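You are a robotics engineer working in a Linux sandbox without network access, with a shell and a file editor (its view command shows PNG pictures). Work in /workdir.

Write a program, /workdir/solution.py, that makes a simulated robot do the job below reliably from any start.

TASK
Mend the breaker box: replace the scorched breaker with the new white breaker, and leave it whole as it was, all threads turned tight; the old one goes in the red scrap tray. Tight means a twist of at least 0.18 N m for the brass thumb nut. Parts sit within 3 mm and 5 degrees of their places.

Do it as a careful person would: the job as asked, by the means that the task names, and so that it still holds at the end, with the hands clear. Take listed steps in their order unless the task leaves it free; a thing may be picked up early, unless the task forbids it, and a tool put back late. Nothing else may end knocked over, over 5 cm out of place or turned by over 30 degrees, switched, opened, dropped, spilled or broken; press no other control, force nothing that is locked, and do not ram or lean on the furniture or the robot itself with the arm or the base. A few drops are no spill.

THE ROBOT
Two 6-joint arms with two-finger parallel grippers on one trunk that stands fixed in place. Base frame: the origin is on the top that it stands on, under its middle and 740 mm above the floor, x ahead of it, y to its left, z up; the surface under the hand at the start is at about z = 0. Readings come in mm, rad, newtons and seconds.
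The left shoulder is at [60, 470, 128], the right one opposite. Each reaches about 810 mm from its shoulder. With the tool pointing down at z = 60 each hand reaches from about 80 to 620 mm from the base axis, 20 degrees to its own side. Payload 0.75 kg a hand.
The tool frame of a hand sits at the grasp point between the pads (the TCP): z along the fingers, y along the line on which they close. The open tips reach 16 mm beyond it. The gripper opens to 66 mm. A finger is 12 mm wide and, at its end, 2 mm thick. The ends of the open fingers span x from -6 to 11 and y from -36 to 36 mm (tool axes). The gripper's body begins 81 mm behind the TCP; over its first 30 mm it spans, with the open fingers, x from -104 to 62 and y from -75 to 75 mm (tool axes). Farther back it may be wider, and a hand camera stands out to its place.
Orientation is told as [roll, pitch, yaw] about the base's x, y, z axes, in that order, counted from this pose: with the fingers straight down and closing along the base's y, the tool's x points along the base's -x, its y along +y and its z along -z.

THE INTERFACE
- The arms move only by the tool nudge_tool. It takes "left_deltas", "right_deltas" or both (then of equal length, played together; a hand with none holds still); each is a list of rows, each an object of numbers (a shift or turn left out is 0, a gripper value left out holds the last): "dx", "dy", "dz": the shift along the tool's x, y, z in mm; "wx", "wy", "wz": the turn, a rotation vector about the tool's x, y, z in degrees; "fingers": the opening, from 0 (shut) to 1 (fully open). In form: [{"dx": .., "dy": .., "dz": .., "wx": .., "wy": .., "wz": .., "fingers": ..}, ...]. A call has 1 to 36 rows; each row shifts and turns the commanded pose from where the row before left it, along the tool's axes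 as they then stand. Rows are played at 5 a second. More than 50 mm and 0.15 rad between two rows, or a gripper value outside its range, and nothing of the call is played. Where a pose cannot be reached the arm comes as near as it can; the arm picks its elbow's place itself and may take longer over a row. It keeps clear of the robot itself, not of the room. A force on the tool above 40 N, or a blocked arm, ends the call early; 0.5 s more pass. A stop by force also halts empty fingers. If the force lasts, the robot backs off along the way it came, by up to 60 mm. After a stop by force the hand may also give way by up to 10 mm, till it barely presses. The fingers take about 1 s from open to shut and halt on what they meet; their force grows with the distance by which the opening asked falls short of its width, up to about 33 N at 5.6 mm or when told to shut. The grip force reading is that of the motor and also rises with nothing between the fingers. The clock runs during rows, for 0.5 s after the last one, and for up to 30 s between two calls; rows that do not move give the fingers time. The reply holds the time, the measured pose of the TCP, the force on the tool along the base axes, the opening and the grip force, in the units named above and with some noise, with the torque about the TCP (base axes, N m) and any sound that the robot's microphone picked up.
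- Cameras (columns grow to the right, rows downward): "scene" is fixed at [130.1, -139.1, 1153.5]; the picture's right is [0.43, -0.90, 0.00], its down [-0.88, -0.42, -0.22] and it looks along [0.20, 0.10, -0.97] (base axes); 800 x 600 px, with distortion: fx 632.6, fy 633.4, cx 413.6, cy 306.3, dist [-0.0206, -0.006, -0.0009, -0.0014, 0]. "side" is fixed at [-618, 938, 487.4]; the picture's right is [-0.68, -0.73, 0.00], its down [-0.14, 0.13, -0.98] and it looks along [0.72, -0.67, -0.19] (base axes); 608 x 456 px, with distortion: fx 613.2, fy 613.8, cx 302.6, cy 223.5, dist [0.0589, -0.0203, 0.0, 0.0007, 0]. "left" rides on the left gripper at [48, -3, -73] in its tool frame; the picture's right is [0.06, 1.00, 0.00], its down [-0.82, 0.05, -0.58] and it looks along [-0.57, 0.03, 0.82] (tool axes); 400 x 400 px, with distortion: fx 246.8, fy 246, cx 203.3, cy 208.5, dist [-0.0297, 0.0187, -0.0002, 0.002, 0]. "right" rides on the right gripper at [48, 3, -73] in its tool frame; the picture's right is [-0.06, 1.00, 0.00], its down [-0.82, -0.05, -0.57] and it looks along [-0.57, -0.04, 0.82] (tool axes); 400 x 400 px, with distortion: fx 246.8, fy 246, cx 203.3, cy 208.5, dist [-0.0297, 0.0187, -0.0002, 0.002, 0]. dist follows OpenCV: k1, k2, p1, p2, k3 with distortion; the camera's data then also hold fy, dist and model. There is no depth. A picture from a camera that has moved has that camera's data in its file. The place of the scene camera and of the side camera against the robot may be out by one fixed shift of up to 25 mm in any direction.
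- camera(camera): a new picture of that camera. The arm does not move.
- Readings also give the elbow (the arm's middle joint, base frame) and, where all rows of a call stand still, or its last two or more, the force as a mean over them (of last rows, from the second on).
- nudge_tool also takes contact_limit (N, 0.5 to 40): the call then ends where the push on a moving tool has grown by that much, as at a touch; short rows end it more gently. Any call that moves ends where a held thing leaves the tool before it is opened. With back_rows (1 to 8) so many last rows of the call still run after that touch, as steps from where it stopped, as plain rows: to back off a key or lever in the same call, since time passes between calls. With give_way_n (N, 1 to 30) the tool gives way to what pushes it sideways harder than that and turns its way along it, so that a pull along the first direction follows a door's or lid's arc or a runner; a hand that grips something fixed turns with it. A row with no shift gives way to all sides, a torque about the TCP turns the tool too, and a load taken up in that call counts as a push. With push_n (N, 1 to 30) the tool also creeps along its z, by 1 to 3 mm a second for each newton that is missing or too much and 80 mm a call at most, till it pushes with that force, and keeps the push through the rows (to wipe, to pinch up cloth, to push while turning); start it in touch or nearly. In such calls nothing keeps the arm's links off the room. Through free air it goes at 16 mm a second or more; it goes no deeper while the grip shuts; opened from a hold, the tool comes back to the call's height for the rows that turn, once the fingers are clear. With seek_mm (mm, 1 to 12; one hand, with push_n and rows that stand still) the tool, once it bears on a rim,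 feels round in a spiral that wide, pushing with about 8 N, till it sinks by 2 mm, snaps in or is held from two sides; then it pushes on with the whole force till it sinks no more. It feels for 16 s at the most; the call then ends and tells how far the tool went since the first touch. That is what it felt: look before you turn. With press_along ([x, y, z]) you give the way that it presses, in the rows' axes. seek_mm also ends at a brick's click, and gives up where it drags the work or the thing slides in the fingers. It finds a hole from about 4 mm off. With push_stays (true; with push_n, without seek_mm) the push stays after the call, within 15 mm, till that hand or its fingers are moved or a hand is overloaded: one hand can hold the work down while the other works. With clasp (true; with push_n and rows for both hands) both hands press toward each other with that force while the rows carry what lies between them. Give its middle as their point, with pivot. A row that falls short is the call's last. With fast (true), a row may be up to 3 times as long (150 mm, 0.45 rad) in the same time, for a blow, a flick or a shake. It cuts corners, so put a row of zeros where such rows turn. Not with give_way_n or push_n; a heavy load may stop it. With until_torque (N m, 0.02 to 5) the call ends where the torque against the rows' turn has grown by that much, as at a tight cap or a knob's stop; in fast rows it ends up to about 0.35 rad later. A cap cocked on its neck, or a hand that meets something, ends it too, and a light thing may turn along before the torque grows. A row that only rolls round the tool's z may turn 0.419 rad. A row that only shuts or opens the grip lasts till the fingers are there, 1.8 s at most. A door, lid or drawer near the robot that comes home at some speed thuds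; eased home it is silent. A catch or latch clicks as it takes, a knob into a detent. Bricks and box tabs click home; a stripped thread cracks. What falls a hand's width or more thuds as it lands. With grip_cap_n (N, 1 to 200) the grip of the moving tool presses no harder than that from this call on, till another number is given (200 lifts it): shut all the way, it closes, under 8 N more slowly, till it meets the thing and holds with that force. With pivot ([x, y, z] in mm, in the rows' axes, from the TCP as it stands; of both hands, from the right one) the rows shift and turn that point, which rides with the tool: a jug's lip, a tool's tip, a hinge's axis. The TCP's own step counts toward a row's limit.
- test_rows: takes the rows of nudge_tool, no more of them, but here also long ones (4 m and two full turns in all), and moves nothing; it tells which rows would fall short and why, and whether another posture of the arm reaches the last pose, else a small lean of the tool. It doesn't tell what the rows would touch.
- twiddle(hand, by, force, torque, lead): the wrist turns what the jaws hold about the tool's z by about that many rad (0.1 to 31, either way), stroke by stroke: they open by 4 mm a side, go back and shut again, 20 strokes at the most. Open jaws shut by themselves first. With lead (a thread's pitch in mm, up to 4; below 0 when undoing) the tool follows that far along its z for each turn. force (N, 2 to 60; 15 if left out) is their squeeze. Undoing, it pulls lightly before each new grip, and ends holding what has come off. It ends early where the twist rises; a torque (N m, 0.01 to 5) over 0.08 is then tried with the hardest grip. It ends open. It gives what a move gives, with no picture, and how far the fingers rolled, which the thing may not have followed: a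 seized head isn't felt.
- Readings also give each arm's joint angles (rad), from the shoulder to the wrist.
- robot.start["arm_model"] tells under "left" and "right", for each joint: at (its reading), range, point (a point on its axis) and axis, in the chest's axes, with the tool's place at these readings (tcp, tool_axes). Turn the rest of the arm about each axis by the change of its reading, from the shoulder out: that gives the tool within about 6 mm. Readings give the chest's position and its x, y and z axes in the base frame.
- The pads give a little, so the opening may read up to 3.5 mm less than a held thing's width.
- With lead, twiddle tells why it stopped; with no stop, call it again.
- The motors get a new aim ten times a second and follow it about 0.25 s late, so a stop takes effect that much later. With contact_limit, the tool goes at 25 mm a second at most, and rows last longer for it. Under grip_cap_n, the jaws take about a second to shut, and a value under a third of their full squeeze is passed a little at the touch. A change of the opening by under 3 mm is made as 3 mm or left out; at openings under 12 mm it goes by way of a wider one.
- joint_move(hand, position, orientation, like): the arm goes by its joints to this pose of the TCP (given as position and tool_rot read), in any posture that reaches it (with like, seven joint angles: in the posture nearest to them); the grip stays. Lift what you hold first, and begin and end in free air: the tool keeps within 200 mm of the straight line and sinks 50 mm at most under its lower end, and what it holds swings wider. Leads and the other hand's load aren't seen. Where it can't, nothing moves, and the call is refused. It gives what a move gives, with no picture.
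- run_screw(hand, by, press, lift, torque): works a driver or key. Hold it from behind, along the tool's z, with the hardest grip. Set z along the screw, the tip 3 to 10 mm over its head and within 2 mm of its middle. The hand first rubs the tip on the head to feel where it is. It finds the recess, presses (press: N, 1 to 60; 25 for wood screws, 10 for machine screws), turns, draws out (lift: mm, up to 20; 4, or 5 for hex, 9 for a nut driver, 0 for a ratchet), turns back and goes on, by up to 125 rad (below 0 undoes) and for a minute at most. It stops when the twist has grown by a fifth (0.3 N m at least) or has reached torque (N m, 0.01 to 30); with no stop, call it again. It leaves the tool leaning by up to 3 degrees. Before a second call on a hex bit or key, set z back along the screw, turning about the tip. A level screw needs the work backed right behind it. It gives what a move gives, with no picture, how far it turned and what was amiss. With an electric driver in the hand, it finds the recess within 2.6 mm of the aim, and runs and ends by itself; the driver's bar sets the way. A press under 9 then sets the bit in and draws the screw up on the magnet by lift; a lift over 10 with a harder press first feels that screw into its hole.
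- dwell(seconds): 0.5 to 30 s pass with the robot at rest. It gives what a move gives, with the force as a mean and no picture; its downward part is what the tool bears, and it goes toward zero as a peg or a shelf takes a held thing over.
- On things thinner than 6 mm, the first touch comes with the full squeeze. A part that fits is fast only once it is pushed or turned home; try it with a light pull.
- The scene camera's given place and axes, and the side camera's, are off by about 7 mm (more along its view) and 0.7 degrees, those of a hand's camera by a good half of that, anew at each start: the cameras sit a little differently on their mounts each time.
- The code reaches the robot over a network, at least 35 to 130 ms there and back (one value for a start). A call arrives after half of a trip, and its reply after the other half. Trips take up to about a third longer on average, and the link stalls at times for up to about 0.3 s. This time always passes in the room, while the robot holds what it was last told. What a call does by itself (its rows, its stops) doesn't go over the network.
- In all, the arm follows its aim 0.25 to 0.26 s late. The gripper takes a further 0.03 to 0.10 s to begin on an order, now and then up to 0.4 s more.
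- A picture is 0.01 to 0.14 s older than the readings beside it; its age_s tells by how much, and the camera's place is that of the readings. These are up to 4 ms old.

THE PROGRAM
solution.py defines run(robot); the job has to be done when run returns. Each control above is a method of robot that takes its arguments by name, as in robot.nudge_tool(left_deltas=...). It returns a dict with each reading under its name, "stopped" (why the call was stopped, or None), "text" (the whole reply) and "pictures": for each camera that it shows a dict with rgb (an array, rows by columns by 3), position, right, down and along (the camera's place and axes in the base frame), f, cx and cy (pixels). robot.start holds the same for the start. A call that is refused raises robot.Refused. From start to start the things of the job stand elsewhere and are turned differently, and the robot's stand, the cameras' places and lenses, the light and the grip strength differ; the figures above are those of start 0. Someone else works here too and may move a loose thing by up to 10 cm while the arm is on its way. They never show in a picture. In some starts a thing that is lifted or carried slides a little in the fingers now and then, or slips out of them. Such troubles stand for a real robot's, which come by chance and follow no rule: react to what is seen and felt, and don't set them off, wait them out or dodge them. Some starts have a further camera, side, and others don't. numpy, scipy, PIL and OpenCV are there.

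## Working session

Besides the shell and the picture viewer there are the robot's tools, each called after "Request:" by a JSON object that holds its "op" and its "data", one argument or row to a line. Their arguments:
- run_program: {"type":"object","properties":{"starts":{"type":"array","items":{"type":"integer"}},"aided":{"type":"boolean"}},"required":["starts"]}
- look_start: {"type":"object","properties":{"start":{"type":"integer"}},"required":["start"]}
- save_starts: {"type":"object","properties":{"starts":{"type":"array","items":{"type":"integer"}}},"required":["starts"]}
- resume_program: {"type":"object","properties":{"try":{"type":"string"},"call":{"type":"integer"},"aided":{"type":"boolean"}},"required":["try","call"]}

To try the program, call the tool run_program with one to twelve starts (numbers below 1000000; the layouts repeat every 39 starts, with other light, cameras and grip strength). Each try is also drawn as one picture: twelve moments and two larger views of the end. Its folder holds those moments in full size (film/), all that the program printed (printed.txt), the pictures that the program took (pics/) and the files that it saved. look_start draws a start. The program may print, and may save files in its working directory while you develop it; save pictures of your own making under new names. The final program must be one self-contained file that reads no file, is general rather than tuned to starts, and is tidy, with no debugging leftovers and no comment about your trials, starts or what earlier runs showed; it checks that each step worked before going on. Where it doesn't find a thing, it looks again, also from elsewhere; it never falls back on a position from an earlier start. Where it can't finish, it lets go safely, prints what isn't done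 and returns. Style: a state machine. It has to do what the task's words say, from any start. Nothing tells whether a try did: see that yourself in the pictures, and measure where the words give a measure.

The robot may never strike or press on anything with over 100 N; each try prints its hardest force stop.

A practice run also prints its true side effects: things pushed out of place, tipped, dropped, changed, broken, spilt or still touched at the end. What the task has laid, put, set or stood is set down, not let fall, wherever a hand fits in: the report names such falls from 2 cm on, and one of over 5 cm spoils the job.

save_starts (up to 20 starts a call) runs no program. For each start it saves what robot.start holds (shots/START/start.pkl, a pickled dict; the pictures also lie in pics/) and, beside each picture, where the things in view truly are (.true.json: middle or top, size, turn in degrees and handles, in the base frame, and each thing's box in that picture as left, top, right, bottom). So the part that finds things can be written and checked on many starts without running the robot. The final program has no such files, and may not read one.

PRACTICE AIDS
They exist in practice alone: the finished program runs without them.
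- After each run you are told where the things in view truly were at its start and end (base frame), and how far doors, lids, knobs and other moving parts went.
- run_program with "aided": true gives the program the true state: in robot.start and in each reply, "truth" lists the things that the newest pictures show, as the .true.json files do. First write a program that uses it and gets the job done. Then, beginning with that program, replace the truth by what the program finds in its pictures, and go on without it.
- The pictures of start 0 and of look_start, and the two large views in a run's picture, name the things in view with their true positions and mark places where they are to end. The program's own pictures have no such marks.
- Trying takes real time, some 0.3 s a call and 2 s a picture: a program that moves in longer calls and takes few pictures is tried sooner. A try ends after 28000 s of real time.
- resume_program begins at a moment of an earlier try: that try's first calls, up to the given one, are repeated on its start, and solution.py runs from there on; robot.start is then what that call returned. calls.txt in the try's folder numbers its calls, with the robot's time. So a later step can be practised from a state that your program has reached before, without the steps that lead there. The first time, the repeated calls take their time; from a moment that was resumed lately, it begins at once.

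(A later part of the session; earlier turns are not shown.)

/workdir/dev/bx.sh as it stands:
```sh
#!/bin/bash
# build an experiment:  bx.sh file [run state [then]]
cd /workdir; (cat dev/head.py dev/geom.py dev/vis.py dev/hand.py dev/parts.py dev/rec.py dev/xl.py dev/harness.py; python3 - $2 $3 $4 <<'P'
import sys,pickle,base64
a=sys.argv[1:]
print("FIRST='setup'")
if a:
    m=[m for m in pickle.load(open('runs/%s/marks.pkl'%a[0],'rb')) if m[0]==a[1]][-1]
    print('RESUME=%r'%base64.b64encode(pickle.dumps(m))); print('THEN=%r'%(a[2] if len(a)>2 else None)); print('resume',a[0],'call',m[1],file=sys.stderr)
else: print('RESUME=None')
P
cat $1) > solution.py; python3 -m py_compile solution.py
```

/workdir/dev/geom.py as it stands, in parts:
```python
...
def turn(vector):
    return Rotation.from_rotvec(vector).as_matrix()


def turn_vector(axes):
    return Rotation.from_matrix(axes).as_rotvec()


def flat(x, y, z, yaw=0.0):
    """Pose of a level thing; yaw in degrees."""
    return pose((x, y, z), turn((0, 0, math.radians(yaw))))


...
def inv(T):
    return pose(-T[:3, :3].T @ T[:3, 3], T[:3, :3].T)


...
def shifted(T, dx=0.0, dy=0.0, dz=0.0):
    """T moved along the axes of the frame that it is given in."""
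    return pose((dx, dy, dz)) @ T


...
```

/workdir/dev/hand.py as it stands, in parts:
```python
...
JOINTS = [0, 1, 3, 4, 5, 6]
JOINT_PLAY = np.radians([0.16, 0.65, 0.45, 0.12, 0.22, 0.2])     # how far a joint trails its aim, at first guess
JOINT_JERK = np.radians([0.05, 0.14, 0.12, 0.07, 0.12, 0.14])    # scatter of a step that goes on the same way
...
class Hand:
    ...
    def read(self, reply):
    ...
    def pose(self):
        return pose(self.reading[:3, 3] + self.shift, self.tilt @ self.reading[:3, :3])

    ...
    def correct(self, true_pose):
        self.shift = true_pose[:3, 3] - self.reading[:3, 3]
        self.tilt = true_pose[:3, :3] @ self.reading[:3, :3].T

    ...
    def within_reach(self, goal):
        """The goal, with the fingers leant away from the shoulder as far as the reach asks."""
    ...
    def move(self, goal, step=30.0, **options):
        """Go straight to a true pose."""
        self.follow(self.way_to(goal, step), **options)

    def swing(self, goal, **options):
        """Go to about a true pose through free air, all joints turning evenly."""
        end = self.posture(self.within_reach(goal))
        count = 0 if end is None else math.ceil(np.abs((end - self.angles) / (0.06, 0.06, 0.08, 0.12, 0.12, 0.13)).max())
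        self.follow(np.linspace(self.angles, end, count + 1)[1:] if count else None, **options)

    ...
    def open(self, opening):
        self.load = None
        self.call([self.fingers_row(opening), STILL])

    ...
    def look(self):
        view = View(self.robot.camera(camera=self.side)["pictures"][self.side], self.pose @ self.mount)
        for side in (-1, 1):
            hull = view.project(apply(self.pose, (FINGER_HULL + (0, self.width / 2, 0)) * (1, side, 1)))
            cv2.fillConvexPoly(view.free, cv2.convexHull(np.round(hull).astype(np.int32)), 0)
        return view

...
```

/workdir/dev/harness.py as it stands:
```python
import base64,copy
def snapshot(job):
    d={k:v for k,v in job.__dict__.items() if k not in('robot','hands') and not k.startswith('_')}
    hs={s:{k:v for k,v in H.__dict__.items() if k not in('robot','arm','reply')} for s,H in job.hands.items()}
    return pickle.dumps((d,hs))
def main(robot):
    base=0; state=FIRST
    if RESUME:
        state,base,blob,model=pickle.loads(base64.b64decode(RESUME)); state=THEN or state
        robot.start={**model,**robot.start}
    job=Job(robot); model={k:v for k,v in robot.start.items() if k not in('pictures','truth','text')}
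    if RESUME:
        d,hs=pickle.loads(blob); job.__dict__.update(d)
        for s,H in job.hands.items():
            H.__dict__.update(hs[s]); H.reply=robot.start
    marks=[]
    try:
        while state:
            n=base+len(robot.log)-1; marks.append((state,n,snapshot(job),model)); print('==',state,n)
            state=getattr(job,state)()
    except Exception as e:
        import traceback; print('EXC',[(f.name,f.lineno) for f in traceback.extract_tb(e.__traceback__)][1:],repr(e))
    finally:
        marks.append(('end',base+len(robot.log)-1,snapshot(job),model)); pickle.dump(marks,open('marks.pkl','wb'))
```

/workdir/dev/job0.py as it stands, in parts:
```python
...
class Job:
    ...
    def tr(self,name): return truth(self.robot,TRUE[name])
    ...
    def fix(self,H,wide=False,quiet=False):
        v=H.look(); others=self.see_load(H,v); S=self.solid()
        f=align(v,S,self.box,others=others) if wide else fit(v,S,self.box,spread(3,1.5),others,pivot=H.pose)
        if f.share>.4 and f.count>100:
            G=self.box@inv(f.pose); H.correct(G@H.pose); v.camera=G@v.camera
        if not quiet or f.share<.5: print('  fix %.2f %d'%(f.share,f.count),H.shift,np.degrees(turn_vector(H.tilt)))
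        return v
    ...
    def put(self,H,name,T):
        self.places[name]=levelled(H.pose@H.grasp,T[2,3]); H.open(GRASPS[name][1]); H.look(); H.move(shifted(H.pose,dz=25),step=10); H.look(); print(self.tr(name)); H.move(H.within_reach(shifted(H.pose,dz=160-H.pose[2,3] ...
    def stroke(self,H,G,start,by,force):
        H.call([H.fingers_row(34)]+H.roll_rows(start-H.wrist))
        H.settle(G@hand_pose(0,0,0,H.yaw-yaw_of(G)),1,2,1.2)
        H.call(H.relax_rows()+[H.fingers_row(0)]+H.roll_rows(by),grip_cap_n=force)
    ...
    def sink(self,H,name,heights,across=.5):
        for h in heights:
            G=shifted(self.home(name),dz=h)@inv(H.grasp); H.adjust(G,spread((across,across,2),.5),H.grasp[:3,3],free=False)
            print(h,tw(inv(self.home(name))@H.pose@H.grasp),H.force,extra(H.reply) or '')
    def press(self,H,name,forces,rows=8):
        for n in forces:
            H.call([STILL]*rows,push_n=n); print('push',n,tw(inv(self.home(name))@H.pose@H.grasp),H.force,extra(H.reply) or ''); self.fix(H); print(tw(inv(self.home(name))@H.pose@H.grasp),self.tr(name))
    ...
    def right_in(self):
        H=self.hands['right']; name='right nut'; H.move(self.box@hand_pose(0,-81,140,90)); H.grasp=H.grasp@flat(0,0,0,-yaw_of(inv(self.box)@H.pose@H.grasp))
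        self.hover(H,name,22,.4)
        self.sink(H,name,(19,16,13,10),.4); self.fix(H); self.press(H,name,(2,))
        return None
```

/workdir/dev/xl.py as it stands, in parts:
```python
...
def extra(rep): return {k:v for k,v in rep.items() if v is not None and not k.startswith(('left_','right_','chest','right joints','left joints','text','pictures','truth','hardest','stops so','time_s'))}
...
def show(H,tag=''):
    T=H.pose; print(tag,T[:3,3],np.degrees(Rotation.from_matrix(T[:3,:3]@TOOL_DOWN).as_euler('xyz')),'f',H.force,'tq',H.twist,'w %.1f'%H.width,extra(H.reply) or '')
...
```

Request:
{"op": "run_program", "data": {
  "starts": [1,5,7],
  "aided": true
}}

```text
start 1: the program ran to its end; ended at 251 s after 161 calls; force stops 0; side effects: none; picture: runs/014_start1/film.png
truly, at the start (base frame, mm): grey breaker cover middle [318.0, -45.0, 67.0], turned -90.0 degrees; grey main switch middle [318.0, -9.0, 57.0], turned -90.0 degrees; new white breaker middle [458.0, -241.0, 49.0], turned -109.0 degrees; cream lighting breaker middle [318.0, -81.0, 57.0], turned -90.0 degrees; orange busbar middle [349.0, -45.0, 70.0], turned -90.0 degrees; brass thumb nut middle [318.0, 36.0, 81.0], turned -90.0 degrees; brass thumb nut middle [318.0, -126.0, 81.0], turned -90.0 degrees; scorched breaker middle [318.0, -45.0, 57.0], turned -90.0 degrees; red scrap tray inside top [428.0, -365.0, 16.0], turned -90.0 degrees; wooden breaker case middle [318.0, -45.0, 51.0], turned -90.0 degrees; red scrap tray middle [428.0, -365.0, 30.0], turned -90.0 degrees; teal kit board middle [358.0, -45.0, 19.0], turned -90.0 degrees; breaker box leaflet middle [636.0, -320.0, 133.0], turned -90.0 degrees; fuse board leaflet middle [636.0, 120.0,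 133.0], turned -90.0 degrees
truly, at the end (base frame, mm): grey breaker cover middle [103.0, -196.0, 24.0], turned -90.0 degrees; grey main switch middle [318.0, -9.0, 57.0], turned -90.0 degrees; new white breaker middle [458.0, -241.0, 49.0], turned -109.0 degrees; cream lighting breaker middle [318.0, -81.0, 57.0], turned -90.0 degrees; orange busbar middle [349.0, -45.0, 70.0], turned -90.0 degrees; brass thumb nut middle [321.0, 125.0, 20.0], turned -3.0 degrees; brass thumb nut middle [150.0, -54.0, 8.0], turned -104.0 degrees; scorched breaker middle [318.0, -45.0, 57.0], turned -90.0 degrees; red scrap tray inside top [428.0, -365.0, 16.0], turned -90.0 degrees; green t-shirt middle [277.0, 507.0, 29.0], its own corners (two of the hem, then the upper outer ends) [[191.0, 506.0, 6.0], [275.0, 474.0, 18.0], [254.0, 606.0, 5.0], [261.0, 433.0, 5.0]], the middle of its top edge [343.0, 594.0, 7.0], 19% lying open; blue wash tub middle [404.0, 510.0, 25.0], turned -90.0 degrees; wooden breaker case middle [318.0, -45.0, 51.0], turned -90.0 degrees; grey t-shirt middle [497.0, 507.0, 29.0], its own corners (two of the hem, then the upper outer ends) [[411.0, 506.0, 6.0], [495.0, 474.0, 18.0], [474.0, 606.0, 5.0], [481.0, 433.0, 5.0]], the middle of its top edge [563.0, 594.0, 7.0], 19% lying open; teal kit board middle [358.0, -45.0, 19.0], turned -90.0 degrees; red scrap tray middle [428.0, -365.0, 30.0], turned -90.0 degrees
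== setup 0
True [ 47.1  -4.3 -78.1] 0.210998851353134
True [ 53.6   5.4 -78. ] 0.3177952013012712
== left_off 21
  fix 0.82 930 [ 1.3  1.2 -0.7] [ 1.1 -0.   1.5]
  fix 0.77 785 [ 0.9  1.2 -0.6] [1.2 0.1 1.4]
  settle True 7 [ 0.   0.1  0.6  0.4 -0.3 -0. ]
  fix 0.84 668 [ 1.2  0.9 -0.8] [1.1 0.2 1.4]
  settle False 10 [ 0.1 -0.3 -1.3  0.8  1.2 -0. ]
  load 0.86 42 [ 0.9  0.  -0.1 -0.3 -6.4 -0. ] [0.3 0.2 0.5] [1.  0.9 1.5]
  fix 0.83 663 [ 1.6  1.4 -1.1] [0.8 0.4 1.3]
  settle True 2 [ 1.3  0.1  0.5 -0.2  0.1  0.1]
down [320.7 120.9  32.8] [  0.8   5.6 -90.2] f [ 0.5 -0.9  7.4] tq 0.02 w 25.1 
  load 0.88 42 [ 0.2  0.1 -0.  -0.  -1.3  0. ] [0.3 0.3 0.5] [1.1 0.9 1.5]
  fix 0.72 28 [ 1.6  1.4 -1.1] [0.8 0.4 1.3]
[([321.0, 125.0, 20.0], -3.0, 0), ([318.0, -126.0, 81.0], -90.0, 0)]
== right_off 86
  fix 0.81 804 [ 0.4  1.6 -2.3] [-0.4 -1.3  1.4]
  fix 0.86 709 [ 0.2  1.1 -1.9] [-0.3 -1.2  1.4]
  settle True 3 [-0.3  0.1  0.4  0.2 -0.4 -0.2]
  fix 0.82 637 [ 0.8  1.5 -2.4] [-0.3 -1.2  1.8]
  settle True 3 [ 0.4  0.2 -0.2 -0.5 -0.5 -0. ]
  load 0.92 48 [-0.9  0.3  1.4 -0.  -2.8  0.1] [0.3 0.2 0.5] [1.  0.9 1.5]
  fix 0.77 581 [ 0.5  1.7 -2.4] [-0.4 -1.2  1.5]
  settle True 2 [ 1.2 -0.1  3.4 -0.2 -0.1  0. ]
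down [152.6 -53.2  22.5] [0.7 2.1 0.3] f [-0.3  2.2  8.7] tq 0.01 w 24.4 
  load 0.78 38 [ 0.2 -0.   0.6  0.1 -1.6  0. ] [0.5 0.3 0.5] [1.3 1.6 1.5]
  fix 0.95 63 [ 0.5  1.7 -2.4] [-0.4 -1.2  1.5]
[([321.0, 125.0, 20.0], -3.0, 0), ([150.0, -54.0, 8.0], -104.0, 0)]
== cover_off 140
  fix 0.89 560 [ 0.3  2.7 -3.2] [-0.3 -1.3  1.4]
  fix 0.72 354 [ 0.   2.1 -3.1] [-0.1 -1.5  1.5]
  settle True 2 [-0.2  0.3  2.2 -0.  -0.1  0. ]
  settle True 0 [ 0.3  0.3  0.7  0.1 -0.   0. ]
  fix 0.64 253 [ 0.4  1.8 -3.1] [-0.2 -1.1  1.7]
shut [268.4 -47.4  92.7] [ 0.4  0.  90.2] f [3.  4.5 0.2] tq -0.05 w 9.6 
up [269.  -46.8 117.3] [ 0.1 -0.6 90.1] f [ 0.4  2.3 -5.6] tq 0.0 w 9.6 
up [267.1 -47.  159.5] [ 0.3 -0.7 90.1] f [ 1.3  2.1 -5.8] tq 0.05 w 9.6 
  load 0.66 88 [-0.1 -0.2  0.   0.2 -0.2 -0.3] [0.2 0.1 0.2] [0.3 0.1 0.2]
  fix 0.91 296 [ 0.6  2.7 -4.9] [ 0.1 -1.6  1.5]
  settle True 1 [-0.7  1.3  0.9  0.4  0.1  0.2]
down [  53.4 -196.9   50.8] [ 0.4  0.4 90. ] f [0.4 0.8 4.2] tq -0.01 w 9.6 
[([103.0, -196.0, 24.0], -90.0, 0)]
EXC [('cover_off', 842), ('put', 818), ('move', 537), ('_f', 730), ('follow', 503)] Trouble('the right hand cannot reach its goal')

start 5: the program ran to its end; ended at 343 s after 258 calls; force stops 1, the hardest at 43 N; side effects: breaker new is still touched; picture: runs/014_start5/film.png
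truly, at the start (base frame, mm): grey breaker cover middle [318.0, -45.0, 67.0], turned -90.0 degrees; grey main switch middle [318.0, -9.0, 57.0], turned -90.0 degrees; new white breaker middle [460.0, -156.0, 49.0], turned -52.0 degrees; cream lighting breaker middle [318.0, -81.0, 57.0], turned -90.0 degrees; orange busbar middle [349.0, -45.0, 70.0], turned -90.0 degrees; brass thumb nut middle [318.0, 36.0, 81.0], turned -90.0 degrees; brass thumb nut middle [318.0, -126.0, 81.0], turned -90.0 degrees; scorched breaker middle [318.0, -45.0, 57.0], turned -90.0 degrees; red scrap tray inside top [428.0, -365.0, 16.0], turned -90.0 degrees; wooden breaker case middle [318.0, -45.0, 51.0], turned -90.0 degrees; teal kit board middle [358.0, -45.0, 19.0], turned -90.0 degrees; red scrap tray middle [428.0, -365.0, 30.0], turned -90.0 degrees; breaker box leaflet middle [636.0, -320.0, 133.0], turned -90.0 degrees; fuse board leaflet middle [636.0, 120.0, 133.0], turned -90.0 degrees
truly, at the end (base frame, mm): grey breaker cover middle [106.0, -196.0, 24.0], turned -91.0 degrees; grey main switch middle [317.0, -9.0, 57.0], turned -90.0 degrees; new white breaker middle [315.0, -37.0, 114.0], turned -92.0 degrees; cream lighting breaker middle [318.0, -81.0, 57.0], turned -90.0 degrees; orange busbar middle [187.0, 5.0, 14.0], turned -90.0 degrees; brass thumb nut middle [316.0, 126.0, 20.0], turned -2.0 degrees; brass thumb nut middle [148.0, -55.0, 8.0], turned -90.0 degrees; scorched breaker middle [427.0, -360.0, 53.0], turned -91.0 degrees; wooden breaker case middle [317.0, -45.0, 51.0], turned -90.0 degrees; teal kit board middle [358.0, -45.0, 19.0], turned -90.0 degrees; green t-shirt middle [276.0, 507.0, 29.0], its own corners (two of the hem, then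 the upper outer ends) [[191.0, 506.0, 6.0], [274.0, 474.0, 18.0], [254.0, 607.0, 5.0], [261.0, 433.0, 5.0]], the middle of its top edge [343.0, 594.0, 7.0], 19% lying open; blue wash tub middle [404.0, 510.0, 25.0], turned -90.0 degrees; grey t-shirt middle [496.0, 507.0, 29.0], its own corners (two of the hem, then the upper outer ends) [[411.0, 506.0, 6.0], [494.0, 474.0, 18.0], [474.0, 607.0, 5.0], [481.0, 433.0, 5.0]], the middle of its top edge [563.0, 594.0, 7.0], 19% lying open; fuse board leaflet middle [636.0, 120.0, 133.0], turned -90.0 degrees; red scrap tray middle [428.0, -365.0, 30.0], turned -90.0 degrees; breaker box leaflet middle [636.0, -320.0, 133.0], turned -90.0 degrees
3. ]
[ 0.6 -0.2  1.1  0.2  0.5  0.7]
[([187.0, 5.0, 14.0], -90.0, 12)]
== old_off 182
  fix 0.92 833 [ 0.3 -7.4  1.8] [ 0.5  3.1 -2.6]
  fix 0.91 772 [ 0.3 -6.4  2.1] [ 0.2  3.1 -2.7]
  settle True 1 [ 0.1 -0.7 -0.  -0.  -0.4 -0.2]
  settle True 0 [-0.4 -0.2 -1.1 -0.  -0.2  0.1]
  fix 0.87 599 [ 0.6 -6.8  2.1] [ 0.2  3.  -2.9]
shut [318.4 -42.5  85.3] [ 0.3  0.3 89.7] f [-3.6 -7.2 -1.6] tq 0.0 w 44.4 
up [320.3 -42.9 105.2] [ 0.2  0.4 89.6] f [ 2.2  2.8 -8. ] tq 0.03 w 44.4 {'heard': 'pop'}
up [315.5 -41.4 170.1] [ 0.3  0.1 90. ] f [ 0.5  1.7 -7.6] tq -0.02 w 44.4 
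  load 0.75 142 [-0.1 -0.3  0.1  0.2  0.3 -0. ] [0.1 0.  0.2] [0.1 0.1 0.1]
  fix 0.92 243 [ 0.5 -5.6  2.1] [ 0.3  3.1 -2.2]
  settle True 1 [ 0.4  1.   1.   0.2 -0.3  0.1]
down [ 428.5 -362.8   83.3] [ 0.4  0.1 89.6] f [0.3 0.8 6.8] tq 0.01 w 44.4 
[([427.0, -360.0, 53.0], -91.0, 0)]
== new_take 203
  spot 0.88 222 [-1.  -2.8  0.3 -0.7  0.6 -0.6]
  spot 0.84 228 [-0.   0.4  0.1  0.3  0.1  0.4]
  settle True 3 [ 0.4  0.6  0.2  0.2 -0.1  0.1]
  spot 0.75 186 [-0.3 -0.1  0.2  0.  -0.   0.2]
  settle True 7 [-0.6  0.4  0.9  0.6 -0.5 -0.1]
shut [ 459.2 -156.9   76.1] [  0.8   0.1 128.1] f [ 0.8  1.5 -0.2] tq 0.03 w 44.4 
  load 0.66 122 [ 0.2 -0.2 -0.   0.  -0.5  0.3] [0.1 0.  0.1] [0.1 0.2 0.2]
[([458.0, -157.0, 66.0], -52.0, 0)]
== new_in 224
  load 0.73 109 [-0.4  0.1  0.3 -0.1  0.5 -0. ] [0.1 0.  0.2] [0.1 0.2 0.1]
  fix 0.91 183 [ 0.7 -5.3  2.3] [-0.   3.  -2.2]
  load 0.98 46 [-0.5  0.1  1.   0.1  0.2 -0.2] [0.3 0.1 0.2] [0.2 0.3 0.4]
  fix 0.95 115 [ 0.4 -5.2  2.5] [ 0.   3.1 -2.2]
  settle False 10 [-0.1  0.6 -1.6 -0.3 -0.4  0.1]
  load 0.97 30 [-0.5  0.2  2.7 -0.2 -1.  -0.2] [0.3 0.2 0.3] [0.3 0.5 0.3]
  fix 0.78 78 [ 0.4 -5.2  2.5] [ 0.   3.1 -2.2]
  settle False 10 [-0.7 -0.7  0.7  0.3  0.5  0.2]
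72 [-0.6  0.7 72.9 -0.6 -0.  -0.1] [-3.  -6.6 -2.7] 
67 [-0.3  0.3 69.6 -1.   0.1  0.1] [-3.7 -6.5 -2.7] 
62 [-0.1 -1.2 65.2 -0.4 -0.5 -0.3] [ 8.6 14.4  2.8] 
56 [-0.2 -0.7 65.2  0.4 -0.8  0. ] [6.3 9.9 7.1] 
48 [ 0.5  5.1 63.5  1.8 -1.6  0.2] [ 4.2  8.3 20.7] 
40 [ 0.4  5.5 63.1  2.2 -1.1  0.1] [-2.1 -1.5 20.5] 
30 [-0.1 14.4 58.   4.1 -1.6  0.3] [ 6.7 16.2 31.5] 
20 [-0.1 14.9 57.7  4.2 -1.6  0. ] [ 2.5  9.1 31.7] 
EXC [('new_in', 886), ('sink', 877), ('adjust', 562), ('_f', 730), ('follow', 516)] Trouble('the right hand was stopped: stopped in row 1 (right hand): the force on the tool passed its limit at 43 N (the readings are from after the stop); the commanded pose is now the measured one')

start 7: the program ran to its end; ended at 550 s after 459 calls; force stops 0; side effects: cover nut is still touched; picture: runs/014_start7/film.png
truly, at the start (base frame, mm): grey breaker cover middle [318.0, -45.0, 67.0], turned -90.0 degrees; grey main switch middle [318.0, -9.0, 57.0], turned -90.0 degrees; new white breaker middle [434.0, -209.0, 49.0], turned 69.0 degrees; cream lighting breaker middle [318.0, -81.0, 57.0], turned -90.0 degrees; orange busbar middle [349.0, -45.0, 70.0], turned -90.0 degrees; brass thumb nut middle [318.0, 36.0, 81.0], turned -90.0 degrees; brass thumb nut middle [318.0, -126.0, 81.0], turned -90.0 degrees; scorched breaker middle [318.0, -45.0, 57.0], turned -90.0 degrees; green t-shirt middle [277.0, 507.0, 29.0], its own corners (two of the hem, then the upper outer ends) [[191.0, 506.0, 6.0], [275.0, 474.0, 18.0], [254.0, 606.0, 5.0], [261.0, 433.0, 5.0]], the middle of its top edge [343.0, 594.0, 7.0], 19% lying open; blue wash tub middle [404.0, 510.0, 25.0], turned -90.0 degrees; wooden breaker case middle [318.0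, -45.0, 51.0], turned -90.0 degrees; grey t-shirt middle [497.0, 507.0, 29.0], its own corners (two of the hem, then the upper outer ends) [[411.0, 506.0, 6.0], [495.0, 474.0, 18.0], [474.0, 606.0, 5.0], [481.0, 433.0, 5.0]], the middle of its top edge [563.0, 594.0, 7.0], 19% lying open; teal kit board middle [358.0, -45.0, 19.0], turned -90.0 degrees; red scrap tray middle [428.0, -365.0, 30.0], turned -90.0 degrees; breaker box leaflet middle [636.0, -320.0, 133.0], turned -90.0 degrees
truly, at the end (base frame, mm): grey breaker cover middle [321.0, -42.0, 88.0], turned -90.0 degrees; grey main switch middle [317.0, -9.0, 57.0], turned -90.0 degrees; new white breaker middle [317.0, -45.0, 57.0], turned -90.0 degrees; cream lighting breaker middle [317.0, -81.0, 57.0], turned -90.0 degrees; orange busbar middle [349.0, -31.0, 76.0], turned -90.0 degrees; brass thumb nut middle [318.0, 125.0, 20.0], turned 28.0 degrees; brass thumb nut middle [323.0, -120.0, 102.0], turned 89.0 degrees; scorched breaker middle [431.0, -371.0, 53.0], turned -90.0 degrees; red scrap tray inside top [428.0, -365.0, 16.0], turned -90.0 degrees; wooden breaker case middle [317.0, -45.0, 51.0], turned -90.0 degrees; teal kit board middle [358.0, -45.0, 19.0], turned -90.0 degrees; green t-shirt middle [277.0, 507.0, 29.0], its own corners (two of the hem, then the upper outer ends) [[191.0, 506.0, 6.0], [275.0, 474.0, 18.0], [254.0, 606.0, 5.0], [261.0, 433.0, 5.0]], the middle of its top edge [343.0, 594.0, 7.0], 19% lying open; red scrap tray middle [428.0, -365.0, 30.0], turned -90.0 degrees; blue wash tub middle [404.0, 510.0, 25.0], turned -90.0 degrees; grey t-shirt middle [497.0, 507.0, 29.0], its own corners (two of the hem, then the upper outer ends) [[411.0, 506.0, 6.0], [495.0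, 474.0, 18.0], [474.0, 606.0, 5.0], [481.0, 433.0, 5.0]], the middle of its top edge [563.0, 594.0, 7.0], 19% lying open; breaker box leaflet middle [636.0, -320.0, 133.0], turned -90.0 degrees
truly, parts that move: 6 A stock carton lid turns from 0 (shut) to 170 (open) degrees: -0 at the start, -0 to -0 on the way, -0 at the end
2.  0.6 1.8] [1.3 3.5 1.1]
  fix 0.00 0 [-6.8  2.1 -4.7] [ 5.7 -1.2  1.2]
  settle True 0 [-0.3 -0.3  1.4  0.2 -0.   0.3]
26 [ 0.8  0.1 26.2 -0.4 -0.1 -0.5] [-1.9 -3.   4.1] 
22 [ 0.9  0.2 25.2 -0.5  0.  -0.5] [-3.1 -6.9  4. ] 
18 [ 0.6  1.1 22.4 -0.2 -0.1 -0.3] [ 0.9  3.1 13.6] 
14 [-0.   1.3 21.  -0.  -0.2 -0.2] [-0.5  1.4 17.5] 
9 [-1.   2.8 19.8  0.3 -0.4  0. ] [-2.  -0.8 23.6] {'heard': 'pop'}
4 [-1.2  2.9 19.6  0.4 -0.4  0. ] [-5.9 -9.6 20.2] 
  load 0.32 6 [-0.2 -2.3  2.2  0.4  1.4 -0.7] [2.  0.6 1.8] [1.3 3.5 1.2]
  fix 0.00 0 [-6.8  2.1 -4.7] [ 5.7 -1.2  1.2]
push 3 [-1.4  2.7 19.2 -0.1 -0.   0.2] [ -6.  -11.1   5.4] 
  load 0.55 16 [-0.3 -2.3  2.1  0.4  1.  -0.7] [2.  0.4 1.5] [1.  2.7 0.9]
  fix 0.00 0 [-6.8  2.1 -4.7] [ 5.7 -1.2  1.2]
[-5.1  2.  25.8 -1.1 -0.5  0.9] [([321.0, -41.0, 89.0], -90.0, 7)]
  fix 0.00 0 [-6.8  2.1 -4.7] [ 5.7 -1.2  1.2]
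[([320.0, -41.0, 88.0], -90.0, 11)]
== right_take 423
  fix 0.00 0 [-6.8  2.1 -4.7] [ 5.7 -1.2  1.2]
  spot 0.00 0 [0. 0. 0. 0. 0. 0.]
  spot 0.79 54 [ 1.1 -1.6 -6.2  0.   0.   0. ]
  settle True 3 [0.2 0.6 0.5 0.5 0.1 0.3]
  spot 0.60 40 [ 0.8 -0.6  1.9  0.  -0.1 -0. ]
  settle True 5 [ 0.5 -0.5  0.2  0.  -0.2  0. ]
shut [147.4 -59.4  17.3] [ -0.1  -0.  -91. ] f [-0.8 -4.9  0.1] tq -0.01 w 24.1 
  load 0.00 0 [ 0.3 -0.1  1.3 -0.  -0.  -0. ] [inf inf inf] [inf inf inf]
[([318.0, 125.0, 20.0], 28.0, 0), ([148.0, -52.0, 33.0], -91.0, 0)]
== right_in 443
  load 0.00 0 [ 0.4 -0.1  1.3  0.   0.  -0. ] [inf inf inf] [inf inf inf]
  fix 0.00 0 [-6.8  2.1 -4.7] [ 5.7 -1.2  1.2]
  load 0.00 0 [ 0.4 -0.1  1.3  0.   0.  -0. ] [inf inf inf] [inf inf inf]
  fix 0.00 0 [-6.8  2.1 -4.7] [ 5.7 -1.2  1.2]
  settle True 3 [ 0.1 -0.3  0.6  0.5 -0.   0. ]
  load 0.00 0 [ 0.4 -0.1  1.3  0.   0.  -0. ] [inf inf inf] [inf inf inf]
  fix 0.00 0 [-6.8  2.1 -4.7] [ 5.7 -1.2  1.2]
  settle True 0 [ 0.1 -0.3  0.6  0.5 -0.   0. ]
19 [ 0.8 -0.3 19.6 -0.8 -0.  -0. ] [-1.9 -3.   1.7] 
16 [ 0.2 -0.1 18.6 -0.9  0.  -0.1] [-3.3 -5.8  3.7] 
13 [ 1.8  1.5 18.4 -0.  -0.4 -0.1] [ 0.5  0.8 17.8] 
10 [ 2.6  2.4 17.9  0.5 -0.7 -0.1] [-1.4 -2.2 21.2] 
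  load 0.00 0 [ 0.4 -0.1  1.3  0.   0.  -0. ] [inf inf inf] [inf inf inf]
  fix 0.00 0 [-6.8  2.1 -4.7] [ 5.7 -1.2  1.2]
push 2 [ 2.7  2.3 17.9 -0.1 -0.3 -0.1] [-0.3 -0.2  8.8] 
  load 0.00 0 [ 0.4 -0.1  1.3  0.   0.  -0. ] [inf inf inf] [inf inf inf]
  fix 0.00 0 [-6.8  2.1 -4.7] [ 5.7 -1.2  1.2]
[ 2.7  2.3 17.9 -0.1 -0.3 -0.1] [([318.0, 125.0, 20.0], 28.0, 0), ([323.0, -120.0, 102.0], 89.0, 5)]
```

```bash
cd /workdir; sed -n '/== cover_off/,/== right_take/p' runs/014_start7/printed.txt | cut -c1-150; echo; sed -n '/== bus_off/,/== old_off/p' runs/014_start5/printed.txt | tail -14 | cut -c1-150
```

```text
== cover_off 174
  fix 0.87 444 [-5.7  6.4 -0.5] [2.6 0.4 1.5]
  fix 0.76 301 [-5.7  6.2 -0.6] [2.4 0.1 1.2]
  settle True 1 [-0.1  0.4  1.6  0.  -0.3  0.2]
  settle True 2 [-0.7 -0.4 -1.1  0.3 -0.1 -0.3]
  fix 0.60 165 [-5.6  6.1 -0.5] [2.5 0.  1.2]
shut [267.6 -46.   94.7] [ 0.   0.2 90.4] f [2.7 6.2 0.1] tq -0.05 w 9.2 
up [267.7 -47.2 116. ] [ 0.  -0.  90.3] f [ 1.1  2.8 -6.6] tq -0.01 w 9.2 
up [266.9 -46.4 158.1] [-0.1 -0.  90.5] f [ 1.4  3.4 -5.5] tq 0.01 w 9.2 
  load 0.61 68 [-1.1  0.1  0.2  0.1  0.1 -0.1] [0.2 0.1 0.2] [0.3 0.1 0.2]
  fix 0.89 279 [-5.7  5.5 -0.8] [3.  0.  1.7]
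  settle True 1 [ 0.1 -0.4 -2.4 -0.7 -0.1 -0.2]
down [  54.5 -195.7   55. ] [ 0.2  0.1 90. ] f [-0.3 -0.2  4.7] tq -0.01 w 9.2 
[([100.0, -194.0, 24.0], -91.0, 0)]
== bus_off 197
  fix 0.88 632 [-4.2  5.4 -0.2] [ 2.7 -0.4  1.7]
  fix 0.85 438 [-4.2  5.5 -0.6] [ 2.7 -0.4  1.5]
  settle True 6 [-0.1  0.4  0.8  0.1 -0.3 -0.1]
  settle True 7 [-0.1 -0.6 -0.8  0.2 -0.5 -0.3]
  fix 0.81 319 [-4.1  5.3 -0.1] [ 2.9 -0.4  1.4]
shut [355.5 -44.8  90.9] [-0.1  0.5  0.2] f [-5.8 -8.2  0.3] tq -0.04 w 39.0 
up [356.1 -43.9 107.3] [-0.3  0.7  0.1] f [ 1.5  2.1 -5.6] tq -0.01 w 39.0 {'heard': 'pop'}
up [356.  -44.9 137.4] [-0.3  0.7  0.3] f [ 1.7  2.3 -4.3] tq -0.01 w 39.0 
  load 0.68 84 [ 1.   0.1 -0.4 -0.1 -2.5 -0.1] [0.2 0.6 0.2] [0.7 0.5 0.2]
  fix 0.90 550 [-4.2  5.6 -0.2] [ 2.7 -0.2  1.5]
  load 0.60 74 [ 0.1  0.1 -0.1 -0.  -0.2 -0. ] [0.2 0.6 0.2] [0.7 0.5 0.2]
  fix 0.74 595 [-6.2  6.7  1.2] [2.8 1.  1.3]
  load 0.59 73 [-0.7  0.   0.2  0.   1.7  0.1] [0.2 0.6 0.2] [0.7 0.6 0.2]
  fix 0.74 228 [-6.2  6.2 -0.3] [2.7 0.8 1.3]
edge 0.6571428571428571 46 [ 0.1  0.  -0.   0.  -0.   0. ]
  settle True 0 [-0.2  0.4 -3.6  0.1 -0.   0.2]
down [191.1   4.8  35.2] [-0.2  1.5  0. ] f [ 0.1 -1.2  4.9] tq -0.01 w 39.0 
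  load 0.62 76 [ 0.  -0.   0.  -0.  -0.1 -0. ] [0.2 0.6 0.2] [0.7 0.6 0.2]
  fix 0.62 107 [-6.4  5.7  0.3] [2.5 1.4 1.4]
[ 0.4 -0.9  1.4 -0.3  0.3 -0.1]
  load 0.62 76 [-0. -0. -0. -0.  0. -0.] [0.2 0.6 0.2] [0.7 0.6 0.2]
  fix 0.63 114 [-6.3  5.8  0.2] [2.4 1.3 1.4]
[ 1.2  0.4  1.3 -0.2  0.3  0.5]
[([186.0, 7.0, 14.0], -90.0, 4)]
== old_off 235
  fix 0.92 883 [-4.9  5.9 -0.4] [2.6 0.1 1.6]
  fix 0.90 784 [-4.6  5.9 -0.5] [2.6 0.  1.4]
  settle True 1 [-0.2 -0.5 -1.  -0.  -0.2  0.3]
  settle True 1 [-0.3 -0.5  1.1 -0.  -0.1  0.1]
  fix 0.83 585 [-4.5  5.5 -0.4] [ 2.5 -0.   1.3]
shut [318.1 -41.8  83.8] [ 0.1  0.1 89.8] f [-1.6 -2.6 -0.5] tq 0.0 w 44.5 
up [319.  -43.  103.4] [-0.1  0.2 89.7] f [ 2.7  3.  -8.1] tq 0.0 w 44.5 {'heard': 'pop'}
up [317.1 -42.2 163.5] [ 0.2  0.2 90.1] f [-5.  -9.9 -5.4] tq -0.04 w 44.5 
  load 0.77 147 [-0.5  0.   0.4  0.3  0.1  0.2] [0.1 0.  0.2] [0.1 0.1 0.1]
  fix 0.91 288 [-4.3  7.4 -0.4] [2.4 0.1 1.5]
  settle True 1 [-0.6  0.6 -0.2 -0.2 -0.1  0.1]
down [ 427.5 -363.    80. ] [ 0.6 -0.2 89.8] f [0.9 0.1 5.9] tq 0.0 w 44.5 
[([431.0, -371.0, 53.0], -90.0, 0)]
== new_take 257
  spot 0.89 254 [ 6.2 -1.  -0.5  0.5 -1.6  0.2]
  spot 0.90 230 [0.1 0.2 0.3 0.2 0.2 0.1]
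  settle True 1 [-0.4 -0.4  0.3  0.  -0.4 -0.1]
  spot 0.79 198 [ 0.7  0.2  0.8  0.3 -0.3  0.2]
  settle False 10 [-0.1  0.5 -2.  -0.6  0.7 -0.2]
shut [ 426.5 -209.7   77.9] [   0.5    0.8 -110.3] f [4.1 2.1 0. ] tq -0.02 w 44.5 
  load 0.79 88 [ 0.7  0.2  0.2 -0.1  0.2  0.1] [0.1 0.1 0.3] [0.2 0.2 0.1]
[([434.0, -210.0, 67.0], 69.0, 0)]
== new_in 279
  load 1.00 16 [ 0.9  0.   0.8 -0.3 -0.2  0.1] [1.7 0.1 1.9] [1.4 3.9 0.4]
  fix 0.85 88 [-8.2  7.1 -0.9] [ 2.7 -1.9  1.6]
  load 0.93 14 [ 0.4 -0.   0.9 -0.2  0.1 -0.1] [1.9 0.1 1.9] [1.4 4.  0.5]
  fix 0.94 308 [-4.4  7.3 -0.1] [ 2.6 -0.1  1.6]
  settle True 3 [ 0.1 -0.4  0.7 -0.3  0.2  0.3]
  load 1.00 12 [ 0.2  0.   1.1 -0.1  0.  -0.1] [1.9 0.1 2. ] [1.4 4.  0.6]
  fix 0.90 88 [-4.4  7.3 -0.1] [ 2.6 -0.1  1.6]
  settle True 0 [ 0.2 -0.2  0.4 -0.3  0.1  0.2]
72 [ 0.   0.4 72.5  0.3 -0.1 -0.2] [-2.1 -2.6 -1.8] 
67 [ 0.7 -1.1 72.6  0.1  0.  -0.2] [-4.2 -7.6 -3.5] 
62 [ 0.7 -1.4 59.4 -0.1  0.1 -0.1] [0.1 0.6 1.5] 
56 [ 0.6 -1.6 56.8 -0.2  0.1 -0.1] [-0.9 -1.3  1. ] 
48 [ 1.1 -1.7 44.5 -0.1 -0.1  0.2] [1.5 2.4 1.7] 
40 [ 1.5 -0.7 41.2 -0.1  0.  -0.2] [-1.1 -3.7  1.2] 
30 [ 0.4 -1.2 28.2  0.   0.  -0.5] [0.4 1.9 1.1] 
20 [ 2.4 -0.5 22.9 -0.1 -0.   0.1] [-0.3 -2.1  2.2] 
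12 [ 0.5 -1.   9.7 -0.2  0.1 -0.4] [ 0.3 -0.3  1.8] 
6 [ 0.5 -1.1  6.7 -0.4  0.1 -0.3] [-0.9 -1.6  2.8] 
  load 0.00 0 [-0.1  0.1  1.9 -0.  -0.  -0.1] [inf inf inf] [inf inf inf]
  fix 0.98 118 [-4.   6.3 -0.9] [2.6 0.  1.3]
push 4 [-0.  -2.1  1.2 -0.3  0.2 -0.5] [2.  3.1 7.2] 
  load 0.00 0 [-0.1  0.   1.8 -0.  -0.   0. ] [inf inf inf] [inf inf inf]
  fix 0.79 19 [-4.   6.3 -0.9] [2.6 0.  1.3]
[-0.  -2.1  1.2 -0.3  0.2 -0.5] [([318.0, -46.0, 58.0], -90.0, 1)]
push 8 [-0.  -2.   1.1 -0.3  0.2 -0.4] [1.4 3.1 9.9] 
  load 0.00 0 [-0.1  0.   1.8 -0.  -0.   0. ] [inf inf inf] [inf inf inf]
  fix 0.88 23 [-4.   6.3 -0.9] [2.6 0.  1.3]
[-0.  -2.   1.1 -0.3  0.2 -0.4] [([318.0, -45.0, 58.0], -90.0, 1)]
push 14 [ 0.1 -1.5  1.  -0.1  0.1  0. ] [ 0.9  1.8 14.5] {'heard': 'pop'}
  load 0.00 0 [-0.1  0.   1.8 -0.  -0.   0. ] [inf inf inf] [inf inf inf]
  fix 0.79 19 [-4.   6.3 -0.9] [2.6 0.  1.3]
[ 0.1 -1.5  1.  -0.1  0.1  0. ] [([318.0, -45.0, 58.0], -90.0, 1)]
push 20 [-0.1 -1.8  0.1  0.2 -0.  -0.2] [-2.8 -5.4 20.3] {'heard': 'snap, snap'}
  load 0.00 0 [-0.1  0.   1.8 -0.  -0.   0. ] [inf inf inf] [inf inf inf]
  fix 0.76 19 [-4.   6.3 -0.9] [2.6 0.  1.3]
[-0.1 -1.8  0.1  0.2 -0.  -0.2] [([317.0, -46.0, 57.0], -90.0, 0)]
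  fix 0.78 50 [-4.   6.3 -0.9] [2.6 0.  1.3]
[([318.0, -46.0, 57.0], -90.0, 0)]
== bus_take 311
  fix 0.83 84 [-4.   6.3 -0.9] [2.6 0.  1.3]
  spot 0.77 33 [4.4 0.9 3.2 0.6 0.5 0.6]
  spot 0.69 20 [  1.6  -0.9   0.2  -0.  -10.8  -0.3]
  settle True 4 [ 0.7 -0.3 -1.3 -0.6 -0.2  0. ]
  spot 0.86 18 [  0.8   0.    0.    0.  -13.    1.3]
  settle False 10 [-1.1 -3.4 -3.8 -0.4  0.4 -1.1]
shut [186.    9.8  32.2] [  0.6 -23.5   2.9] f [0.8 3.5 4.8] tq -0.1 w 39.0 
  load 0.34 12 [ 5.1 -0.1 12.2 -0.3  1.   0.8] [1.2 0.6 1.6] [1.2 3.  0.7]
[([177.0, 7.0, 22.0], -88.0, 56)]
== bus_in 337
  load 0.00 0 [ 4.2 -0.2 11.6 -0.1  1.5  0.2] [inf inf inf] [inf inf inf]
  fix 1.00 16 [-4.   6.3 -0.9] [2.6 0.  1.3]
  load 0.00 0 [ 4.4 -0.3 11.4  0.2  1.9  0.3] [inf inf inf] [inf inf inf]
  fix 0.91 20 [-4.   6.3 -0.9] [2.6 0.  1.3]
  settle False 10 [-1.8  0.2  0.1 -0.5  0.1  0.5]
  load 0.00 0 [ 4.3 -0.3 11.5  0.   1.9  0.4] [inf inf inf] [inf inf inf]
  fix 0.86 19 [-4.   6.3 -0.9] [2.6 0.  1.3]
  settle False 10 [-1.9  1.8  0.3 -0.1  0.1  0.3]
10 [ 1.6 -1.9 12.2 -0.   0.  -0.3] [-0.7 -8.3  4. ] 
7 [ 1.6 -1.6 10.8 -0.2  0.  -0.4] [ 2.8 -5.1 11.1] 
4 [ 1.8 -1.  10.6  0.  -0.2 -0.5] [ 6.5 -1.5 19.5] 
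  load 0.00 0 [ 3.2 -0.2 11.  -0.1  2.3  0.4] [inf inf inf] [inf inf inf]
  fix 0.86 19 [-4.   6.3 -0.9] [2.6 0.  1.3]
push 4 [ 1.7 -0.6 10.7 -0.2 -0.2 -0.4] [ 4.7 -3.   9.6] 
  load 0.21 3 [ 2.7 -0.3 11.4  0.1  0.  -0.1] [0.9 0.7 1.8] [1.5 3.9 1.5]
  fix 0.83 19 [-4.   6.3 -0.9] [2.6 0.  1.3]
[ 1.7 -0.6 10.7 -0.2 -0.2 -0.4] [([347.0, -41.0, 77.0], -90.0, 30)]
push 8 [ 1.6 -0.3 10.7 -0.  -0.1 -0.4] [ 4.6 -3.1 11.7] 
  load 0.21 3 [ 2.6 -0.3 11.5  0.1 -0.5 -0.2] [0.9 0.7 1.8] [1.5 3.5 1.4]
  fix 0.78 18 [-4.   6.3 -0.9] [2.6 0.  1.3]
[ 1.6 -0.3 10.7 -0.  -0.1 -0.4] [([347.0, -40.0, 77.0], -90.0, 30)]
push 14 [ 1.7  0.  10.6  0.1 -0.4 -0.4] [ 5.4 -0.4 14.1] 
  load 0.19 3 [ 2.7 -0.3 11.4  0.1 -0.1 -0.2] [0.9 0.7 1.8] [1.5 3.9 1.5]
  fix 0.83 19 [-4.   6.3 -0.9] [2.6 0.  1.3]
[ 1.7  0.  10.6  0.1 -0.4 -0.4] [([347.0, -40.0, 77.0], -90.0, 30)]
push 20 [ 1.6  1.1 10.5  0.7 -0.7 -0.3] [ 5.3 -0.6 21.2] 
  load 0.00 0 [ 3.  -0.2 11.7  0.  -0.   0. ] [inf inf inf] [inf inf inf]
  fix 0.70 16 [-4.   6.3 -0.9] [2.6 0.  1.3]
[ 1.6  1.1 10.5  0.7 -0.7 -0.3] [([347.0, -39.0, 77.0], -90.0, 30)]
  fix 0.62 53 [-4.   6.3 -0.9] [2.6 0.  1.3]
[([349.0, -32.0, 76.0], -90.0, 36)]
== cover_take 379
  spot 0.73 107 [ 1.  -1.4 -1.4 -1.4  4.1 -1. ]
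  spot 0.38 73 [ 0.5  0.9 -1.4 -1.2 -1.8  1.3]
  settle True 5 [-0.1  0.3  0.7 -0.6 -0.  -0.2]
  spot 0.27 38 [ 1.1  0.6  1.8 -0.5 -1.1  2.1]
  settle True 5 [ 0.4 -0.5  1.3  0.4  0.1 -0.1]
shut [  57.2 -194.6   50.9] [-0. -0. 92.] f [-1.1 -1.1  0.4] tq -0.02 w 9.5 
  load 0.26 19 [-0.1 -1.7  1.4  1.   1.1 -0.2] [1.3 0.2 1.5] [1.  1.5 0.9]
[([106.0, -186.0, 50.0], -89.0, 1)]
== cover_in 400
  load 0.15 6 [-0.2 -2.2  2.   0.6  0.9 -0.3] [1.3 0.4 1.7] [1.3 2.7 1.1]
  fix 0.00 0 [-6.8  2.1 -4.7] [ 5.7 -1.2  1.2]
  load 0.33 6 [-0.4 -1.8  2.8 -0.1 -1.1  0.5] [2.  0.5 1.8] [1.2 3.4 1.1]
  fix 0.00 0 [-6.8  2.1 -4.7] [ 5.7 -1.2  1.2]
  settle True 4 [-0.3 -0.3  1.4  0.2 -0.   0.3]
  load 0.29 6 [-0.3 -1.8  2.9 -0.2 -1.1  0.5] [2.  0.6 1.8] [1.3 3.5 1.1]
  fix 0.00 0 [-6.8  2.1 -4.7] [ 5.7 -1.2  1.2]
  settle True 0 [-0.3 -0.3  1.4  0.2 -0.   0.3]
26 [ 0.8  0.1 26.2 -0.4 -0.1 -0.5] [-1.9 -3.   4.1] 
22 [ 0.9  0.2 25.2 -0.5  0.  -0.5] [-3.1 -6.9  4. ] 
18 [ 0.6  1.1 22.4 -0.2 -0.1 -0.3] [ 0.9  3.1 13.6] 
14 [-0.   1.3 21.  -0.  -0.2 -0.2] [-0.5  1.4 17.5] 
9 [-1.   2.8 19.8  0.3 -0.4  0. ] [-2.  -0.8 23.6] {'heard': 'pop'}
4 [-1.2  2.9 19.6  0.4 -0.4  0. ] [-5.9 -9.6 20.2] 
  load 0.32 6 [-0.2 -2.3  2.2  0.4  1.4 -0.7] [2.  0.6 1.8] [1.3 3.5 1.2]
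  fix 0.00 0 [-6.8  2.1 -4.7] [ 5.7 -1.2  1.2]
push 3 [-1.4  2.7 19.2 -0.1 -0.   0.2] [ -6.  -11.1   5.4] 
  load 0.55 16 [-0.3 -2.3  2.1  0.4  1.  -0.7] [2.  0.4 1.5] [1.  2.7 0.9]
  fix 0.00 0 [-6.8  2.1 -4.7] [ 5.7 -1.2  1.2]
[-5.1  2.  25.8 -1.1 -0.5  0.9] [([321.0, -41.0, 89.0], -90.0, 7)]
  fix 0.00 0 [-6.8  2.1 -4.7] [ 5.7 -1.2  1.2]
[([320.0, -41.0, 88.0], -90.0, 11)]
== right_take 423

  fix 0.83 677 [ 1.3 -6.6  3.9] [-0.2  3.  -2.4]
  load 0.62 75 [-0.4  0.   0.1  0.   1.   0. ] [0.2 0.6 0.2] [0.7 0.5 0.2]
  fix 0.77 253 [ 1.8 -6.1  3.2] [-0.3  3.1 -3. ]
edge 0.5737704918032787 35 [ 0.2 -0.  -0.1  0.   0.  -0.2]
  settle True 0 [-0.4  1.2 -0.4  0.4 -0.1  0.3]
down [190.    4.6  34.2] [-0.3  1.7 -0.2] f [0.4 1.5 3.2] tq 0.01 w 38.7 
  load 0.83 100 [ 0.3 -0.  -0.1 -0.  -0.6  0. ] [0.2 0.6 0.2] [0.7 0.5 0.2]
  fix 0.74 108 [ 2.2 -6.5  3.4] [-0.3  4.  -3.1]
[ 0.1 -0.7  1.7  0.4  0.3  0.1]
  load 0.82 99 [ 0.  -0.1 -0.1  0.1 -0.1 -0. ] [0.2 0.6 0.2] [0.7 0.5 0.2]
  fix 0.74 106 [ 2.3 -6.3  3.2] [-0.2  4.2 -3. ]
[ 0.6 -0.2  1.1  0.2  0.5  0.7]
[([187.0, 5.0, 14.0], -90.0, 12)]
== old_off 182
```

```bash
cd /workdir; python3 - <<'E'
import pickle,numpy as np
for m in pickle.load(open('runs/014_start7/marks.pkl','rb')):
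    d,hs=pickle.loads(m[2]); t=hs['right']['tilt']; print(m[0],m[1],'%.1e'%np.abs(t@t.T-np.eye(3)).max(),np.degrees(hs['right']['play']).round(2))
E
```

```text
setup 0 0.0e+00 [0.16 0.65 0.45 0.12 0.22 0.2 ]
left_off 21 0.0e+00 [0.15 0.65 0.44 0.11 0.22 0.19]
right_off 127 0.0e+00 [0.15 0.65 0.44 0.11 0.22 0.19]
cover_off 174 1.3e-13 [0.12 0.95 0.55 0.13 0.4  0.13]
bus_off 197 2.4e-11 [0.07 0.68 0.49 0.13 0.32 0.18]
old_off 235 8.7e-07 [0.09 0.93 0.5  0.17 0.33 0.18]
new_take 257 1.6e-04 [0.15 0.99 0.65 0.15 0.38 0.19]
new_in 279 1.1e-03 [0.19 0.85 0.68 0.15 0.36 0.23]
bus_take 311 1.0e-02 [0.19 0.91 0.72 0.15 0.4  0.2 ]
bus_in 337 1.0e-02 [0.14 0.98 0.81 0.19 0.31 0.35]
cover_take 379 1.0e-02 [0.29 1.07 0.81 0.19 0.4  0.36]
cover_in 400 6.9e-02 [0.08 0.54 0.63 0.15 0.33 0.28]
right_take 423 6.9e-02 [0.09 0.67 0.65 0.2  0.33 0.29]
right_in 443 6.9e-02 [0.19 0.72 0.64 0.18 0.28 0.27]
end 459 6.9e-02 [0.16 0.71 0.59 0.2  0.25 0.31]
```

```bash
cd /workdir; python3 - <<'E'
s=open('dev/geom.py').read()
s=s.replace("    return pose(-T[:3, :3].T @ T[:3, 3], T[:3, :3].T)","    return np.linalg.inv(T)")
open('dev/geom.py','w').write(s)
s=open('dev/hand.py').read()
s=s.replace("self.tilt = true_pose[:3, :3] @ self.reading[:3, :3].T","self.tilt = turn(turn_vector(true_pose[:3, :3] @ self.reading[:3, :3].T))")
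s=s.replace("np.radians([0.16, 0.65, 0.45, 0.12, 0.22, 0.2])     #","np.radians([0.15, 0.8, 0.55, 0.14, 0.3, 0.2])       #")
open('dev/hand.py','w').write(s)
s=open('dev/xl.py').read()
s=s.replace("import pickle\n","import pickle,builtins\n_dbg=open('dbg.txt','w')\ndef print(*a,**k): builtins.print(*a,file=_dbg,flush=True)\nsay=builtins.print\n")
open('dev/xl.py','w').write(s)
s=open('dev/harness.py').read()
s=s.replace("print('EXC',[(f.name,f.lineno) for f in traceback.extract_tb(e.__traceback__)][1:],repr(e))","m=('EXC',[(f.name,f.lineno) for f in traceback.extract_tb(e.__traceback__)][1:],repr(e)); print(*m); say(*m)")
s=s.replace("H.reply=robot.start","H.reply=robot.start; H.tilt=turn(turn_vector(H.tilt))")
open('dev/harness.py','w').write(s)
s=open('dev/job0.py').read()
s=s.replace("H.move(H.within_reach(shifted(H.pose,dz=160-H.pose[2,3])))\n    def stroke","H.move(shifted(H.pose,dz=15)); H.swing(shifted(H.pose,dx=20*(name=='cover'),dz=160-H.pose[2,3]))\n    def stroke")
s=s.replace("""H.force,extra(H.reply) or '')
    def press""","""H.force,extra(H.reply) or '')
            if H.force[2]>10: break
    def press""")
s=s.replace("self.press(H,name,(2,))\n        return None","""self.press(H,name,(2,))
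        return 'right_turn'
    def right_turn(self):
        H=self.hands['right']; name='right nut'; B=self.box
        H.open(34); H.load=None; self.fix(H); print(self.tr(name))
        for k in range(5):
            self.stroke(H,B@flat(0,-81,100-k*.9),-162,324,15); show(H,'turn'); H.look(); print(self.tr(name))
        return None""")
open('dev/job0.py','w').write(s)
E
dev/bx.sh dev/job0.py 014_start7 new_take
```

```text
resume 014_start7 call 257
```

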